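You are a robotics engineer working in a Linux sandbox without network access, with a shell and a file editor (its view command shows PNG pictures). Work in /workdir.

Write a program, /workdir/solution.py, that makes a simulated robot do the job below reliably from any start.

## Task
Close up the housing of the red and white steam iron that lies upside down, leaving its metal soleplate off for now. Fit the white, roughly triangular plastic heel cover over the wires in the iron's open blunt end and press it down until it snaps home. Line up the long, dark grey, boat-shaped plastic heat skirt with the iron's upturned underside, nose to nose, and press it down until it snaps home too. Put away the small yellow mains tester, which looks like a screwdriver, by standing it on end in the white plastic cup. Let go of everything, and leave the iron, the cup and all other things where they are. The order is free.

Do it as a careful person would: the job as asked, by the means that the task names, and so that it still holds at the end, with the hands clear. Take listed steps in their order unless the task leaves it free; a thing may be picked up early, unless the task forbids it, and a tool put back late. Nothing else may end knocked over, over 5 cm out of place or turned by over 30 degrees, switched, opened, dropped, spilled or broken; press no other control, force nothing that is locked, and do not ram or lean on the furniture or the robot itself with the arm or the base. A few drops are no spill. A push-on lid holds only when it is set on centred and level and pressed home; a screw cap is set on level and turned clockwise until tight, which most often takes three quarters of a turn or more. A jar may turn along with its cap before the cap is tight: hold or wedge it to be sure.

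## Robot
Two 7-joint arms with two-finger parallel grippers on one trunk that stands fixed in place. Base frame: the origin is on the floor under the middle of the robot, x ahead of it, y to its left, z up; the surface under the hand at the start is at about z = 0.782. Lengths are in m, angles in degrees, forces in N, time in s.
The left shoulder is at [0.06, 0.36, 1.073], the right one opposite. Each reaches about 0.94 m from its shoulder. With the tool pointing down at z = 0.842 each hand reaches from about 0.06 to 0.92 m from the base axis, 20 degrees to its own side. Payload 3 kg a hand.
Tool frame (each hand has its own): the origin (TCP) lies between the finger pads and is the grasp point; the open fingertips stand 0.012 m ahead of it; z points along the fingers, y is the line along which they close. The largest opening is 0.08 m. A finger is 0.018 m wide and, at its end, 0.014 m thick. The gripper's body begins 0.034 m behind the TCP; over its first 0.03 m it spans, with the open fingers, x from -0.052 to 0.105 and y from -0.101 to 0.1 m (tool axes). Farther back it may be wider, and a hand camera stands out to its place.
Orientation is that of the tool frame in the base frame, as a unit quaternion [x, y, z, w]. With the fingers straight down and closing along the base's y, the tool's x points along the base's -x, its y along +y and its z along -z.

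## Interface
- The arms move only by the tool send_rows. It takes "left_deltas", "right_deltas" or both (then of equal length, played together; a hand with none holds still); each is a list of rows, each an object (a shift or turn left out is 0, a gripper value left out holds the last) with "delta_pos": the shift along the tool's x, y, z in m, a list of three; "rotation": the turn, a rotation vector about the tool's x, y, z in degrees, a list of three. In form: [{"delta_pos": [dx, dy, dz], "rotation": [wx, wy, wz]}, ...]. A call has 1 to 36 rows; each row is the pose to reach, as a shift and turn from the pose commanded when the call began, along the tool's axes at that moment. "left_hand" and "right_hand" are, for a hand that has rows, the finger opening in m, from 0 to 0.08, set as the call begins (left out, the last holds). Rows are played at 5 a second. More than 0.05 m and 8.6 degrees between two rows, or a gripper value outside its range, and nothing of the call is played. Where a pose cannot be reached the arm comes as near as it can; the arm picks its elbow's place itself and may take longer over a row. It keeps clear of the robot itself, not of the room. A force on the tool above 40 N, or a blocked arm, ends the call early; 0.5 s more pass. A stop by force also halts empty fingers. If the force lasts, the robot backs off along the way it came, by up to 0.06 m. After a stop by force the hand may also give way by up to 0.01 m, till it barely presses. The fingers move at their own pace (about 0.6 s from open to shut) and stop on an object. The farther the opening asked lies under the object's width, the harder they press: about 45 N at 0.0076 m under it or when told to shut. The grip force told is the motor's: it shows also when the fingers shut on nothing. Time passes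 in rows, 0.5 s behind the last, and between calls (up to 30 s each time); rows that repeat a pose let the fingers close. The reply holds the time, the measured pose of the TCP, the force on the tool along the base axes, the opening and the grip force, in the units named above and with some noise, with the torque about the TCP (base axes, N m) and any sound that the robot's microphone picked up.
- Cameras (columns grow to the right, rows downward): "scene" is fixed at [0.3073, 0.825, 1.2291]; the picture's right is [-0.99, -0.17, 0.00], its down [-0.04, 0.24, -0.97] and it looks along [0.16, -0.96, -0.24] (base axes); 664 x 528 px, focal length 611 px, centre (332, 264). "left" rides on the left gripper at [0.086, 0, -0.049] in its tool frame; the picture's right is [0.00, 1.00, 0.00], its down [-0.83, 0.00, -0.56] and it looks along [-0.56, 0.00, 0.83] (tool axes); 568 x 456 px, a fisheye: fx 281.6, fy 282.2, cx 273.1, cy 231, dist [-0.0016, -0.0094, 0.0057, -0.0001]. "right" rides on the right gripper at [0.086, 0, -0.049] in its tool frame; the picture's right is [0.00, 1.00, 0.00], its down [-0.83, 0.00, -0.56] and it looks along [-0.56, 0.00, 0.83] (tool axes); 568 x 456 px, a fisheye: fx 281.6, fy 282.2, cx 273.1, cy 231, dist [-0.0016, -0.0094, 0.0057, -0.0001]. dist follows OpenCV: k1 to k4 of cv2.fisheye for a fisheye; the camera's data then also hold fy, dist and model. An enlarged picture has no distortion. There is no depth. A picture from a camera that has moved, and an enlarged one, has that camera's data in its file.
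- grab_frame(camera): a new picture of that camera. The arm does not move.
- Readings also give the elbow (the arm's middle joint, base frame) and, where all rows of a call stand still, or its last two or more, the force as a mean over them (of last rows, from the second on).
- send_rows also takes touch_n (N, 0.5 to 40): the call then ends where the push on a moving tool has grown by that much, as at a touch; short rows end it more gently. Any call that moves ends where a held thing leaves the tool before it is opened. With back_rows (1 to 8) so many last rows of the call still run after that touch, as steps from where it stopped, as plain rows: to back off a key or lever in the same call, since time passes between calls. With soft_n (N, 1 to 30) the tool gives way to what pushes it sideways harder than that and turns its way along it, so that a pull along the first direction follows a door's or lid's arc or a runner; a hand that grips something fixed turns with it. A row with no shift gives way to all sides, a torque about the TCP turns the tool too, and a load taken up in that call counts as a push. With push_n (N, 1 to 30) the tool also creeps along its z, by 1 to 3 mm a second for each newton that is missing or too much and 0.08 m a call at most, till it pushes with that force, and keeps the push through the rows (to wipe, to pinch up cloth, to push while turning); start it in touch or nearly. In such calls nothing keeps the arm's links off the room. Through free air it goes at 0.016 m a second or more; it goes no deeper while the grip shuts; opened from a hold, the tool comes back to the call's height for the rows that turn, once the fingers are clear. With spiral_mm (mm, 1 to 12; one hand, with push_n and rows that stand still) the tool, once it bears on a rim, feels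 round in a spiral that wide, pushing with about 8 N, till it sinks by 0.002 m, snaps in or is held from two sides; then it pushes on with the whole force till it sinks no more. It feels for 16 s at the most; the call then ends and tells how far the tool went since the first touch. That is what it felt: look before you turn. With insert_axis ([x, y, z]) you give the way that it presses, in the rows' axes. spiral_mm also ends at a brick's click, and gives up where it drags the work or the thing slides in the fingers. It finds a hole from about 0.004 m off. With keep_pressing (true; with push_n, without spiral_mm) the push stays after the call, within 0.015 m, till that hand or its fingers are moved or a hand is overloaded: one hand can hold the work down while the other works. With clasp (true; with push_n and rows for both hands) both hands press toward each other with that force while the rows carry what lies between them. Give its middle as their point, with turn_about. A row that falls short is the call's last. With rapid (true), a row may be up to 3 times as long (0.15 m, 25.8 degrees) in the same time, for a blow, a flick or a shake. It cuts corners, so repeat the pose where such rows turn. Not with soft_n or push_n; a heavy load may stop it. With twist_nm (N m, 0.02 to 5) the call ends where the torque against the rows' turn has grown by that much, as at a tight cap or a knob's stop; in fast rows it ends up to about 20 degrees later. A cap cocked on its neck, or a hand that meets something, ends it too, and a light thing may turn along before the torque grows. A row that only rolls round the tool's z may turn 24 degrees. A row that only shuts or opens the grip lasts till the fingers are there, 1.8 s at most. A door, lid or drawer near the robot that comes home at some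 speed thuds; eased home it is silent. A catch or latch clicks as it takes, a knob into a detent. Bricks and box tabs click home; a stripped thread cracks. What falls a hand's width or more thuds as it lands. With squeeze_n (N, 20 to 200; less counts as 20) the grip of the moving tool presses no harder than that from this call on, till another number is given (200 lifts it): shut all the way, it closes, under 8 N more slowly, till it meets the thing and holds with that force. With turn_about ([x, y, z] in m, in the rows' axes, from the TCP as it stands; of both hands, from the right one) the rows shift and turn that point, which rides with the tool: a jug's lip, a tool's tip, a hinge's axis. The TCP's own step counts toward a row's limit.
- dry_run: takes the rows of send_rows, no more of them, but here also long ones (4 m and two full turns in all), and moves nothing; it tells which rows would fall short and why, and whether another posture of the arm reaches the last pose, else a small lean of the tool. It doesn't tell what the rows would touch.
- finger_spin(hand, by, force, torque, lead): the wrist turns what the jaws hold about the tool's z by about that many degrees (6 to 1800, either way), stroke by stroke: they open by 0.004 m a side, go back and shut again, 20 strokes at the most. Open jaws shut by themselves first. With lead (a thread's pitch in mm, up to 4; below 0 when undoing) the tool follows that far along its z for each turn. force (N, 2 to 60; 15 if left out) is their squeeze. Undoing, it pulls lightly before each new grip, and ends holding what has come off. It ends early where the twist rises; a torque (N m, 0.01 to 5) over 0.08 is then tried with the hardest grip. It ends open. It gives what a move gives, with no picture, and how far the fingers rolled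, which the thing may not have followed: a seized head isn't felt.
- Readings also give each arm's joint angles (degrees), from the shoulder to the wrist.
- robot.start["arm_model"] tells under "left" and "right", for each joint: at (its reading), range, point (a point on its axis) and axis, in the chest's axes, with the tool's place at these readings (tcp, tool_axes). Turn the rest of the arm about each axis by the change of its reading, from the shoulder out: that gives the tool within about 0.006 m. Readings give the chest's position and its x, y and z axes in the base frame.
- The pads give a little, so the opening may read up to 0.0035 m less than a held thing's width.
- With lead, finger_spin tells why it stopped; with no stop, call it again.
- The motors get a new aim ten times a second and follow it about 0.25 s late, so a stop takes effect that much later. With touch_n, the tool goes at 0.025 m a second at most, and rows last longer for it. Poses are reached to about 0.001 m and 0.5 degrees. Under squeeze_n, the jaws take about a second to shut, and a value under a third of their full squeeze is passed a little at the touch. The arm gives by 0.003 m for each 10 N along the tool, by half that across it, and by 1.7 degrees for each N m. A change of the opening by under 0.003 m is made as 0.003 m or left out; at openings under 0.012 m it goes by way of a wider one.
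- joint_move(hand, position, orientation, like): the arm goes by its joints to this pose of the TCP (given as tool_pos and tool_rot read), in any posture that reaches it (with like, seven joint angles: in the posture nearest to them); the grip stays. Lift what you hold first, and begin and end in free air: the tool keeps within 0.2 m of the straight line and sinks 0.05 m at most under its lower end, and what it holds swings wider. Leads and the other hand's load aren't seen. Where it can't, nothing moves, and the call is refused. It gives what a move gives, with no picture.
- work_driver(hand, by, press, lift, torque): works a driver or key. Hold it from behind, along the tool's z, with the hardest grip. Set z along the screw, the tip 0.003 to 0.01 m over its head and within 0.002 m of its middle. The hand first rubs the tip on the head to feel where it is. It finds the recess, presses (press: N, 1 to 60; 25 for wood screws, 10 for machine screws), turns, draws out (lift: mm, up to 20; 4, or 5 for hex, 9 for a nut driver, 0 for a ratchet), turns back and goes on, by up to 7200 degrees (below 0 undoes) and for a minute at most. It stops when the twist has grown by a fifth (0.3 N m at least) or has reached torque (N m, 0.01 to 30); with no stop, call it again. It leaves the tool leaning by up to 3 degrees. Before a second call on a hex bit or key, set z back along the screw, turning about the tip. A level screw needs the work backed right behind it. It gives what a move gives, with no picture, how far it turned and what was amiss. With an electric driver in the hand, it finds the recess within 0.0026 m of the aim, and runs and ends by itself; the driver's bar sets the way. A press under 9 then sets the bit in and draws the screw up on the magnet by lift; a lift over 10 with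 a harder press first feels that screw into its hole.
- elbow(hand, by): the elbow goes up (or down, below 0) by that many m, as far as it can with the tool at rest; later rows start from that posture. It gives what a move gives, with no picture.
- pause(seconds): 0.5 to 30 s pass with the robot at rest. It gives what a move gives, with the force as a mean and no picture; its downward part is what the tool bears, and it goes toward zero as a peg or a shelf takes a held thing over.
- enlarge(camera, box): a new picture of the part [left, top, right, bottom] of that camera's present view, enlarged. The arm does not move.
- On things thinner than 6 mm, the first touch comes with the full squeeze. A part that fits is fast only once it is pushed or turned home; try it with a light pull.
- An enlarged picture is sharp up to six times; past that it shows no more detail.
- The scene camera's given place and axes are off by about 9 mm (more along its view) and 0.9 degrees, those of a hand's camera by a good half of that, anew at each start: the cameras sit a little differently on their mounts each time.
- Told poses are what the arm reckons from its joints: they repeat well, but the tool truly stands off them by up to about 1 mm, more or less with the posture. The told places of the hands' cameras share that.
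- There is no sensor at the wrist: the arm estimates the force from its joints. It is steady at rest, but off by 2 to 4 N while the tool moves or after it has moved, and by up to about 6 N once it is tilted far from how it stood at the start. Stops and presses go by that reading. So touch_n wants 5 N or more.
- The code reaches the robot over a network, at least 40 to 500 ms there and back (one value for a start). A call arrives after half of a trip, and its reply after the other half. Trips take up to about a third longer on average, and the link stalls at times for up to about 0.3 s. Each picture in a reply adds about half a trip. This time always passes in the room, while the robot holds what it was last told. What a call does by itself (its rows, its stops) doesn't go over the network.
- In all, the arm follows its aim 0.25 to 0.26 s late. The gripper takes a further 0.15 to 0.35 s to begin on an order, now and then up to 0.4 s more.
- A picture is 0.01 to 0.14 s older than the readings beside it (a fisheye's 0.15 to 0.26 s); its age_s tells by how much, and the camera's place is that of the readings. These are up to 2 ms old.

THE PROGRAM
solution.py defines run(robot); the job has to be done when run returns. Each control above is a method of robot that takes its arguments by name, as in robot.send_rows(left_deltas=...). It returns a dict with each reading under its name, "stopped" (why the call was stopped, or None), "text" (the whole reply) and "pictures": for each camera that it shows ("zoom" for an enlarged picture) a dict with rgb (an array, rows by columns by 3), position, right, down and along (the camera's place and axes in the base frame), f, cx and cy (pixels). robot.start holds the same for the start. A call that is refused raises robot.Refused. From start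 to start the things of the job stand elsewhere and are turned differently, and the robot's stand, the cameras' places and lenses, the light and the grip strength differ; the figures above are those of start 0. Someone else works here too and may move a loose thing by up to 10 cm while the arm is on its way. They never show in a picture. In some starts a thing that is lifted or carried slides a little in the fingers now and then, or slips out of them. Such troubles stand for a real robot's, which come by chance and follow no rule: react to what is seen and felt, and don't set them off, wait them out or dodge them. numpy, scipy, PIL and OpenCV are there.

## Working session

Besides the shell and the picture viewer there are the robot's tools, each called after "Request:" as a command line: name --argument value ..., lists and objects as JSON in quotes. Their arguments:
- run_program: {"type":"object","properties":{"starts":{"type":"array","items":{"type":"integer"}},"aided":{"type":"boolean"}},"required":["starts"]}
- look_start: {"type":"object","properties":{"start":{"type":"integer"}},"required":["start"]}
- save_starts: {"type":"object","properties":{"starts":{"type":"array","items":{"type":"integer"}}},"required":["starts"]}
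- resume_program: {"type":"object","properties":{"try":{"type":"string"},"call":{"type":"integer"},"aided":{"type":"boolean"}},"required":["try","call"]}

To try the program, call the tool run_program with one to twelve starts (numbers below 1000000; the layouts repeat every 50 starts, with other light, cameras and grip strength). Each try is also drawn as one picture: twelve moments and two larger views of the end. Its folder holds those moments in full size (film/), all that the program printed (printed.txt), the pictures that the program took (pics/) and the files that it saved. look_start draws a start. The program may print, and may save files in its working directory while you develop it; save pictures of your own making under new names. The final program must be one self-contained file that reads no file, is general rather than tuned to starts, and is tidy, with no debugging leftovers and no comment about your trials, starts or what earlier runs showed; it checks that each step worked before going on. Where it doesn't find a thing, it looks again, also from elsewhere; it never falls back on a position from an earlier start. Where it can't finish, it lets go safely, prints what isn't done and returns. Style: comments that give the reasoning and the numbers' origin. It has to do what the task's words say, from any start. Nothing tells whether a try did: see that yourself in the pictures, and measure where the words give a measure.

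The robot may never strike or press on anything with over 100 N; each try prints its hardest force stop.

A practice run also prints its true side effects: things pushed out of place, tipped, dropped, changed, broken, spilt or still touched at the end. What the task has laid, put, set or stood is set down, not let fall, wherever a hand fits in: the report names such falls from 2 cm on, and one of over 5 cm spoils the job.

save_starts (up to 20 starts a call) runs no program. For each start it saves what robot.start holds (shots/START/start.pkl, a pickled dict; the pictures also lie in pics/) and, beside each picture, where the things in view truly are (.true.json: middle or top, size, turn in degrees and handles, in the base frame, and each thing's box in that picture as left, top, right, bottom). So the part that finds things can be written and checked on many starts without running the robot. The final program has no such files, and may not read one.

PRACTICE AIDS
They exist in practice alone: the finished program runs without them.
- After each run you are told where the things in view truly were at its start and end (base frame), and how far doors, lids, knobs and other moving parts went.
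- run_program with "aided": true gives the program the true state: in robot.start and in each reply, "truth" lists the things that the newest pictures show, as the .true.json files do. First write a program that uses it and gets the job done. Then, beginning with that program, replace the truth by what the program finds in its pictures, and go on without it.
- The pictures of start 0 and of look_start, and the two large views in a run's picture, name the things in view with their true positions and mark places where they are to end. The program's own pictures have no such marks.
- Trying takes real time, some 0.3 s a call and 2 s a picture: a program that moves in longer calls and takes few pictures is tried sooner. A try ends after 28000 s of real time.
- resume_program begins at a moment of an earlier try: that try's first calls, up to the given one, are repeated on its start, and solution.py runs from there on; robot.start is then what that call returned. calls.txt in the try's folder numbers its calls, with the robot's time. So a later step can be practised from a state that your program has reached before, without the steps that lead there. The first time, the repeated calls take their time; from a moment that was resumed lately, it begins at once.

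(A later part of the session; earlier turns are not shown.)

Request:
run_program --starts '[0,4,7,45,13,18]' --aided true

```text
start 0: the program ran to its end; ended at 309 s after 154 calls; force stops 0; side effects: none; picture: runs/037_start0/film.png
truly, at the start (base frame, m): steam iron housing middle [0.901, -0.066, 0.867], turned 66.0 degrees; yellow mains tester middle [0.486, -0.13, 0.788], turned -90.0 degrees; plastic cup middle [0.363, 0.019, 0.83], turned 134.0 degrees; iron soleplate middle [0.713, -0.135, 0.815], turned 147.0 degrees; black rag middle [0.676, -0.425, 0.799], its own corners [[0.662, -0.26, 0.785], [0.586, -0.575, 0.785], [0.706, -0.574, 0.785], [0.779, -0.282, 0.809]], 56% lying open; iron heat skirt middle [0.882, -0.034, 0.941], turned 57.0 degrees; pliers handle middle [0.822, -0.365, 0.812], turned to 0.0 degrees (shut 0.0, open 32.0); bit case lid middle [0.779, 0.1, 0.819], turned to -0.0 degrees (shut 0.0, open 165.0); steel spring clip middle [0.793, -0.41, 0.808], turned -148.0 degrees; red steam seal middle [0.733, 0.062, 0.809], turned -90.0 degrees; long red screwdriver middle [0.783, -0.239, 0.816], turned -87.0 degrees; iron heel cover middle [0.541, 0.099, 0.789], turned -56.0 degrees; screwdriver bit case middle [0.776, 0.108, 0.81], turned -63.0 degrees; red pliers middle [0.837, -0.377, 0.813], turned 38.0 degrees; white fan capacitor middle [0.809, -0.455, 0.818], turned -36.0 degrees; green screwdriver middle [0.851, -0.275, 0.821], turned -80.0 degrees
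truly, at the end (base frame, m): steam iron housing middle [0.902, -0.065, 0.867], turned 66.0 degrees; yellow mains tester middle [0.357, 0.023, 0.843], turned 102.0 degrees; plastic cup middle [0.363, 0.019, 0.83], turned 134.0 degrees; black rag middle [0.676, -0.425, 0.799], its own corners [[0.662, -0.26, 0.785], [0.586, -0.575, 0.785], [0.706, -0.574, 0.785], [0.779, -0.282, 0.809]], 56% lying open; fan motor shaft middle [0.789, -0.644, 0.913], turned to -0.0 degrees (shut 0.0, open 360.0); large fibre router front antenna middle [0.814, 0.371, 0.838], turned to 4.4 degrees (shut 4.0, open 95.0); white fan capacitor middle [0.809, -0.455, 0.818], turned -36.0 degrees; steel spring clip middle [0.793, -0.41, 0.808], turned -148.0 degrees; small screw middle [0.776, -0.327, 0.809], turned -140.0 degrees; pliers handle middle [0.822, -0.365, 0.812], turned to 0.0 degrees (shut 0.0, open 32.0); red pliers middle [0.837, -0.377, 0.813], turned 38.0 degrees; iron heel cover middle [0.836, -0.196, 0.869], turned 66.0 degrees; small screw middle [0.838, -0.464, 0.809], turned -170.0 degrees
truly, parts that move: pliers handle turns from 0 (shut) to 32 (open) degrees: 0 at the start, 0 to 0 on the way, 0 at the end; bit case lid turns from 0 (shut) to 165 (open) degrees: -0 at the start, -0 to -0 on the way, -0 at the end; fan motor shaft turns from 0 (shut) to 360 (open) degrees: -0 at the start, -0 to -0 on the way, -0 at the end; large fibre router front antenna turns from 4 (shut) to 95 (open) degrees: 4.4 at the start, 4.4 to 4.4 on the way, 4.4 at the end; large fibre router back antenna turns from 18 (shut) to 95 (open) degrees: 17.7 at the start, 17.7 to 17.7 on the way, 17.7 at the end; skirt's neutral contact slides from 0 (shut) to 2 (open) mm: -0 at the start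, -0 to -0 on the way, -0 at the end; skirt's live contact slides from 0 (shut) to 2 (open) mm: -0 at the start, -0 to -0 on the way, -0 at the end; brass terminal screw turns from 0 (shut) to 1080 (open) degrees: 360 at the start, 360 to 360 on the way, 360 at the end
Setback: the mains tester slipped out of the right hand.
The mains tester is in place.
The heat skirt is in place.
The heel cover is in place.

start 4: the program ran to its end; ended at 1732 s after 682 calls; force stops 0; side effects: none; picture: runs/037_start4/film.png
truly, at the start (base frame, m): steam iron housing middle [0.951, -0.066, 0.867], turned 66.0 degrees; yellow mains tester middle [0.536, -0.13, 0.788], turned -90.0 degrees; plastic cup middle [0.347, -0.049, 0.83], turned 26.0 degrees; iron heel cover middle [0.591, 0.099, 0.789], turned -56.0 degrees; iron soleplate middle [0.763, -0.135, 0.815], turned 147.0 degrees; black rag middle [0.726, -0.425, 0.799], its own corners [[0.712, -0.26, 0.785], [0.636, -0.575, 0.785], [0.756, -0.574, 0.785], [0.829, -0.282, 0.809]], 56% lying open; red steam seal middle [0.783, 0.062, 0.809], turned -90.0 degrees; bit case lid middle [0.829, 0.1, 0.819], turned to -0.0 degrees (shut 0.0, open 165.0); large fibre router front antenna middle [0.864, 0.371, 0.838], turned to 4.4 degrees (shut 4.0, open 95.0); screwdriver bit case middle [0.826, 0.108, 0.81], turned -63.0 degrees; iron heat skirt middle [0.932, -0.034, 0.941], turned 57.0 degrees
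truly, at the end (base frame, m): steam iron housing middle [0.951, -0.066, 0.867], turned 66.0 degrees; yellow mains tester middle [0.345, -0.057, 0.843], turned 68.0 degrees; plastic cup middle [0.347, -0.049, 0.83], turned 26.0 degrees; black rag middle [0.726, -0.425, 0.799], its own corners [[0.712, -0.26, 0.785], [0.636, -0.575, 0.785], [0.756, -0.574, 0.785], [0.829, -0.282, 0.809]], 56% lying open; fan motor shaft middle [0.839, -0.644, 0.913], turned to -0.0 degrees (shut 0.0, open 360.0); large fibre router front antenna middle [0.864, 0.371, 0.838], turned to 4.4 degrees (shut 4.0, open 95.0); steel spring clip middle [0.843, -0.41, 0.808], turned -148.0 degrees
truly, parts that move: bit case lid turns from 0 (shut) to 165 (open) degrees: -0 at the start, -0 to -0 on the way, -0 at the end; large fibre router front antenna turns from 4 (shut) to 95 (open) degrees: 4.4 at the start, 4.4 to 4.4 on the way, 4.4 at the end; fan motor shaft turns from 0 (shut) to 360 (open) degrees: -0 at the start, -0 to -0 on the way, -0 at the end; skirt's neutral contact slides from 0 (shut) to 2 (open) mm: -0 at the start, -0 to -0 on the way, -0 at the end; skirt's live contact slides from 0 (shut) to 2 (open) mm: -0 at the start, -0 to -0 on the way, -0 at the end; brass terminal screw turns from 0 (shut) to 1080 (open) degrees: 360 at the start, 360 to 360 on the way, 360 at the end; steel terminal screw turns from 0 (shut) to 1080 (open) degrees: 0 at the start, 0 to 0 on the way, 0 at the end; large fibre router back antenna turns from 18 (shut) to 95 (open) degrees: 17.7 at the start, 17.7 to 17.7 on the way, 17.7 at the end
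The mains tester is in place.
The heat skirt is in place.
Setback: the left arm fell short of its goal.
Setback: the heel cover slipped out of the right hand.
Setback: the heel cover slipped out of the left hand.
Setback: the heel cover slipped out of the left hand.
Setback: the left arm fell short of its goal.
Setback: the left arm fell short of its goal.
Setback: the heel cover slipped out of the left hand.
Setback: the left arm fell short of its goal.
Setback: the left arm fell short of its goal.
Setback: the left arm fell short of its goal.
Setback: the heel cover slipped out of the left hand.
Setback: the heel cover slipped out of the left hand.
Setback: the heel cover slipped out of the left hand.
Setback: the heel cover slipped out of the left hand.
Setback: the heel cover slipped out of the left hand.
Setback: the left arm fell short of its goal.
Setback: the left arm fell short of its goal.
Setback: the left arm fell short of its goal.
Setback: the heel cover slipped out of the left hand.
Setback: the heel cover slipped out of the left hand.
Setback: the left arm fell short of its goal.
Setback: the left arm fell short of its goal.
NOT DONE: the heel cover is not in place.

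start 7: the program ran to its end; ended at 1628 s after 765 calls; force stops 0; side effects: none; picture: runs/037_start7/film.png
truly, at the start (base frame, m): steam iron housing middle [0.951, -0.066, 0.867], turned 66.0 degrees; yellow mains tester middle [0.536, -0.13, 0.788], turned -90.0 degrees; plastic cup middle [0.392, -0.096, 0.83], turned 134.0 degrees; iron heel cover middle [0.591, 0.099, 0.789], turned -56.0 degrees; red steam seal middle [0.783, 0.062, 0.809], turned -90.0 degrees; bit case lid middle [0.829, 0.1, 0.819], turned to -0.0 degrees (shut 0.0, open 165.0); screwdriver bit case middle [0.826, 0.108, 0.81], turned -63.0 degrees; iron heat skirt middle [0.932, -0.034, 0.941], turned 57.0 degrees; large fibre router front antenna middle [0.864, 0.371, 0.838], turned to 4.4 degrees (shut 4.0, open 95.0); large fibre router middle [0.935, 0.296, 0.831], turned -40.0 degrees; iron soleplate middle [0.763, -0.135, 0.815], turned 147.0 degrees
truly, at the end (base frame, m): steam iron housing middle [0.951, -0.066, 0.867], turned 66.0 degrees; yellow mains tester middle [0.386, -0.095, 0.843], turned 86.0 degrees; plastic cup middle [0.392, -0.096, 0.83], turned 134.0 degrees; black rag middle [0.726, -0.425, 0.799], its own corners [[0.712, -0.26, 0.785], [0.636, -0.575, 0.785], [0.756, -0.574, 0.785], [0.829, -0.282, 0.809]], 56% lying open; fan motor shaft middle [0.839, -0.644, 0.913], turned to -0.0 degrees (shut 0.0, open 360.0); large fibre router front antenna middle [0.864, 0.371, 0.838], turned to 4.4 degrees (shut 4.0, open 95.0)
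truly, parts that move: bit case lid turns from 0 (shut) to 165 (open) degrees: -0 at the start, -0 to -0 on the way, -0 at the end; large fibre router front antenna turns from 4 (shut) to 95 (open) degrees: 4.4 at the start, 4.4 to 4.4 on the way, 4.4 at the end; fan motor shaft turns from 0 (shut) to 360 (open) degrees: -0 at the start, -0 to -0 on the way, -0 at the end; skirt's neutral contact slides from 0 (shut) to 2 (open) mm: -0 at the start, -0 to -0 on the way, -0 at the end; skirt's live contact slides from 0 (shut) to 2 (open) mm: -0 at the start, -0 to -0 on the way, -0 at the end; brass terminal screw turns from 0 (shut) to 1080 (open) degrees: 360 at the start, 360 to 360 on the way, 360 at the end; steel terminal screw turns from 0 (shut) to 1080 (open) degrees: 0 at the start, 0 to 0 on the way, -0 at the end; large fibre router back antenna turns from 18 (shut) to 95 (open) degrees: 17.7 at the start, 17.7 to 17.7 on the way, 17.7 at the end
Setback: something is in the way at the mains tester.
The mains tester is in place.
The heat skirt is in place.
Setback: the left arm fell short of its goal.
Setback: the left arm fell short of its goal.
Setback: the left arm fell short of its goal.
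Setback: the left arm fell short of its goal.
Setback: the left arm fell short of its goal.
Setback: the left arm fell short of its goal.
Setback: the left arm fell short of its goal.
Setback: the heel cover slipped out of the left hand.
Setback: the heel cover slipped out of the left hand.
Setback: the left arm fell short of its goal.
Setback: the left arm fell short of its goal.
Setback: the left arm fell short of its goal.
Setback: the left arm fell short of its goal.
Setback: the heel cover slipped out of the left hand.
Setback: the left arm fell short of its goal.
Setback: the left arm fell short of its goal.
Setback: the left arm fell short of its goal.
Setback: the heel cover slipped out of the right hand.
Setback: the heel cover is no longer where it was.
Setback: the heel cover is no longer where it was.
Setback: the heel cover is no longer where it was.
Setback: the heel cover is no longer where it was.
NOT DONE: the heel cover is not in place.

start 45: the program did not end by itself; ended at 43 s after 26 calls; force stops 0; side effects: none; picture: runs/037_start45/film.png
truly, at the start (base frame, m): steam iron housing middle [0.951, -0.116, 0.867], turned 66.0 degrees; yellow mains tester middle [0.536, -0.18, 0.788], turned -90.0 degrees; plastic cup middle [0.328, -0.147, 0.83], turned -23.0 degrees; iron heel cover middle [0.591, 0.049, 0.789], turned -56.0 degrees; black rag middle [0.726, -0.475, 0.799], its own corners [[0.712, -0.31, 0.785], [0.636, -0.625, 0.785], [0.756, -0.624, 0.785], [0.829, -0.332, 0.809]], 56% lying open
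truly, at the end (base frame, m): steam iron housing middle [0.951, -0.116, 0.867], turned 66.0 degrees; yellow mains tester middle [0.536, -0.18, 0.788], turned -90.0 degrees; plastic cup middle [0.328, -0.147, 0.83], turned -23.0 degrees; iron heat skirt middle [0.932, -0.084, 0.941], turned 57.0 degrees; skirt's live contact middle [0.9, -0.17, 0.933], slid to -0.0 (shut 0.0, open 0.002); red steam seal middle [0.783, 0.012, 0.809], turned -90.0 degrees; bit case lid middle [0.829, 0.05, 0.819], turned to -0.0 degrees (shut 0.0, open 165.0); screwdriver bit case middle [0.826, 0.058, 0.81], turned -63.0 degrees; braided iron cord middle [0.947, -0.094, 0.825]; iron soleplate middle [0.763, -0.185, 0.815], turned 147.0 degrees; large fibre router back antenna middle [1.024, 0.08, 0.87], turned to 17.7 degrees (shut 18.0, open 95.0); iron plug middle [0.986, 0.015, 0.826], turned 146.0 degrees; iron heel cover middle [0.591, 0.049, 0.789], turned -56.0 degrees; long red screwdriver middle [0.833, -0.289, 0.816], turned -87.0 degrees; round modem antenna middle [1.154, 0.015, 0.923], turned to 85.1 degrees (shut 85.0, open 95.0); large fibre router middle [0.935, 0.246, 0.831], turned -40.0 degrees
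truly, parts that move: bit case lid turns from 0 (shut) to 165 (open) degrees: -0 at the start, -0 to -0 on the way, -0 at the end; large fibre router front antenna turns from 4 (shut) to 95 (open) degrees: 4.4 at the start, 4.4 to 4.4 on the way, 4.4 at the end; large fibre router back antenna turns from 18 (shut) to 95 (open) degrees: 17.7 at the start, 17.7 to 17.7 on the way, 17.7 at the end; skirt's neutral contact slides from 0 (shut) to 2 (open) mm: -0 at the start, -0 to -0 on the way, -0 at the end; skirt's live contact slides from 0 (shut) to 2 (open) mm: -0 at the start, -0 to -0 on the way, -0 at the end; brass terminal screw turns from 0 (shut) to 1080 (open) degrees: 360 at the start, 360 to 360 on the way, 360 at the end; steel terminal screw turns from 0 (shut) to 1080 (open) degrees: 0 at the start, 0 to 0 on the way, 0 at the end; large fibre router power button slides from 0 (shut) to 2 (open) mm: -0 at the start, -0 to -0 on the way, -0 at the end

start 13: the program ran to its end; ended at 285 s after 127 calls; force stops 0; side effects: none; picture: runs/037_start13/film.png
truly, at the start (base frame, m): steam iron housing middle [0.901, -0.066, 0.867], turned 66.0 degrees; yellow mains tester middle [0.486, -0.13, 0.788], turned -90.0 degrees; plastic cup middle [0.393, -0.035, 0.83], turned 156.0 degrees; iron soleplate middle [0.713, -0.135, 0.815], turned 147.0 degrees; iron heel cover middle [0.541, 0.099, 0.789], turned -56.0 degrees; bit case lid middle [0.779, 0.1, 0.819], turned to -0.0 degrees (shut 0.0, open 165.0); red steam seal middle [0.733, 0.062, 0.809], turned -90.0 degrees; screwdriver bit case middle [0.776, 0.108, 0.81], turned -63.0 degrees; black rag middle [0.676, -0.425, 0.799], its own corners [[0.662, -0.26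, 0.785], [0.586, -0.575, 0.785], [0.706, -0.574, 0.785], [0.779, -0.282, 0.809]], 56% lying open; large fibre router front antenna middle [0.814, 0.371, 0.838], turned to 4.4 degrees (shut 4.0, open 95.0); iron heat skirt middle [0.882, -0.034, 0.941], turned 57.0 degrees; large fibre router middle [0.885, 0.296, 0.831], turned -40.0 degrees; long red screwdriver middle [0.783, -0.239, 0.816], turned -87.0 degrees; pliers handle middle [0.822, -0.364, 0.812], turned to 0.0 degrees (shut 0.0, open 32.0); steel spring clip middle [0.793, -0.41, 0.808], turned -148.0 degrees
truly, at the end (base frame, m): steam iron housing middle [0.902, -0.065, 0.867], turned 66.0 degrees; yellow mains tester middle [0.388, -0.032, 0.843], turned 82.0 degrees; plastic cup middle [0.393, -0.035, 0.83], turned 156.0 degrees; black rag middle [0.676, -0.425, 0.799], its own corners [[0.662, -0.26, 0.785], [0.586, -0.575, 0.785], [0.706, -0.574, 0.785], [0.779, -0.282, 0.809]], 56% lying open; fan motor shaft middle [0.789, -0.644, 0.913], turned to -0.0 degrees (shut 0.0, open 360.0); large fibre router front antenna middle [0.814, 0.371, 0.838], turned to 4.4 degrees (shut 4.0, open 95.0); white fan capacitor middle [0.809, -0.454, 0.818], turned -36.0 degrees; steel spring clip middle [0.793, -0.41, 0.808], turned -148.0 degrees; small screw middle [0.776, -0.327, 0.809], turned -140.0 degrees; pliers handle middle [0.822, -0.364, 0.812], turned to 0.0 degrees (shut 0.0, open 32.0); red pliers middle [0.837, -0.376, 0.813], turned 38.0 degrees; iron heel cover middle [0.835, -0.196, 0.869], turned 66.0 degrees
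truly, parts that move: bit case lid turns from 0 (shut) to 165 (open) degrees: -0 at the start, -0 to -0 on the way, -0 at the end; large fibre router front antenna turns from 4 (shut) to 95 (open) degrees: 4.4 at the start, 4.4 to 4.4 on the way, 4.4 at the end; pliers handle turns from 0 (shut) to 32 (open) degrees: 0 at the start, 0 to 0 on the way, 0 at the end; fan motor shaft turns from 0 (shut) to 360 (open) degrees: -0 at the start, -0 to -0 on the way, -0 at the end; large fibre router back antenna turns from 18 (shut) to 95 (open) degrees: 17.7 at the start, 17.7 to 17.7 on the way, 17.7 at the end; skirt's neutral contact slides from 0 (shut) to 2 (open) mm: -0 at the start, -0 to -0 on the way, -0 at the end; skirt's live contact slides from 0 (shut) to 2 (open) mm: -0 at the start, -0 to -0 on the way, -0 at the end; brass terminal screw turns from 0 (shut) to 1080 (open) degrees: 360 at the start, 360 to 360 on the way, 360 at the end
The mains tester is in place.
The heat skirt is in place.
The heel cover is in place.

start 18: the program ran to its end; ended at 597 s after 321 calls; force stops 0; side effects: iron tipped; iron was pushed out of place; picture: runs/037_start18/film.png
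truly, at the start (base frame, m): steam iron housing middle [0.901, -0.116, 0.867], turned 66.0 degrees; yellow mains tester middle [0.486, -0.18, 0.788], turned -90.0 degrees; plastic cup middle [0.325, -0.035, 0.83], turned 12.0 degrees; iron heel cover middle [0.541, 0.049, 0.789], turned -56.0 degrees; bit case lid middle [0.779, 0.05, 0.819], turned to -0.0 degrees (shut 0.0, open 165.0); red steam seal middle [0.733, 0.012, 0.809], turned -90.0 degrees; screwdriver bit case middle [0.776, 0.058, 0.81], turned -63.0 degrees; large fibre router front antenna middle [0.814, 0.321, 0.838], turned to 4.4 degrees (shut 4.0, open 95.0); large fibre router middle [0.885, 0.246, 0.831], turned -40.0 degrees; black rag middle [0.676, -0.475, 0.799], its own corners [[0.662, -0.31, 0.785], [0.586, -0.625, 0.785], [0.706, -0.624, 0.785], [0.779, -0.332, 0.809]], 56% lying open; iron soleplate middle [0.713, -0.185, 0.815], turned 147.0 degrees
truly, at the end (base frame, m): steam iron housing middle [0.898, -0.15, 0.861], turned 64.0 degrees; yellow mains tester middle [0.328, -0.055, 0.848], turned 61.0 degrees; plastic cup middle [0.325, -0.035, 0.83], turned 12.0 degrees; black rag middle [0.676, -0.475, 0.799], its own corners [[0.662, -0.31, 0.785], [0.586, -0.625, 0.785], [0.706, -0.624, 0.785], [0.779, -0.332, 0.809]], 56% lying open; iron heel cover middle [0.83, -0.278, 0.885], turned 64.0 degrees; small screw middle [0.776, -0.377, 0.809], turned -140.0 degrees; large fibre router front antenna middle [0.814, 0.321, 0.838], turned to 4.4 degrees (shut 4.0, open 95.0); steel spring clip middle [0.793, -0.46, 0.808], turned -148.0 degrees; white fan capacitor middle [0.809, -0.504, 0.818], turned -36.0 degrees; steel terminal screw middle [0.767, -0.243, 0.823],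 turned to 0.0 degrees (shut 0.0, open 1080.0); fan motor shaft middle [0.789, -0.694, 0.913], turned to -0.0 degrees (shut 0.0, open 360.0); pliers handle middle [0.822, -0.414, 0.812], turned to 0.0 degrees (shut 0.0, open 32.0); red pliers middle [0.837, -0.426, 0.813], turned 38.0 degrees; iron soleplate middle [0.713, -0.185, 0.815], turned 147.0 degrees
truly, parts that move: bit case lid turns from 0 (shut) to 165 (open) degrees: -0 at the start, -0 to -0 on the way, -0 at the end; large fibre router front antenna turns from 4 (shut) to 95 (open) degrees: 4.4 at the start, 4.4 to 4.4 on the way, 4.4 at the end; fan motor shaft turns from 0 (shut) to 360 (open) degrees: -0 at the start, -0 to -0 on the way, -0 at the end; pliers handle turns from 0 (shut) to 32 (open) degrees: 0 at the start, 0 to 0 on the way, 0 at the end; large fibre router back antenna turns from 18 (shut) to 95 (open) degrees: 17.7 at the start, 17.7 to 17.7 on the way, 17.7 at the end; skirt's neutral contact slides from 0 (shut) to 2 (open) mm: -0 at the start, -0 to -0 on the way, -0 at the end; skirt's live contact slides from 0 (shut) to 2 (open) mm: -0 at the start, -0 to -0 on the way, -0 at the end; brass terminal screw turns from 0 (shut) to 1080 (open) degrees: 360 at the start, 360 to 360 on the way, 360 at the end
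The mains tester is in place.
The heat skirt is in place.
Setback: the heel cover did not snap home.
Setback: the heel cover slipped out of the right hand.
Setback: no hand can get at the heel cover.
Setback: no hand can get at the heel cover.
Setback: no hand can get at the heel cover.
Setback: no hand can get at the heel cover.
Setback: no hand can get at the heel cover.
Setback: the heel cover is no longer where it was.
Setback: no hand can get at the heel cover.
Setback: no hand can get at the heel cover.
Setback: no hand can get at the heel cover.
Setback: no hand can get at the heel cover.
Setback: no hand can get at the heel cover.
Setback: no hand can get at the heel cover.
Setback: no hand can get at the heel cover.
Setback: no hand can get at the heel cover.
Setback: no hand can get at the heel cover.
Setback: no hand can get at the heel cover.
Setback: no hand can get at the heel cover.
Setback: no hand can get at the heel cover.
Setback: no hand can get at the heel cover.
NOT DONE: the heel cover is not in place.
```

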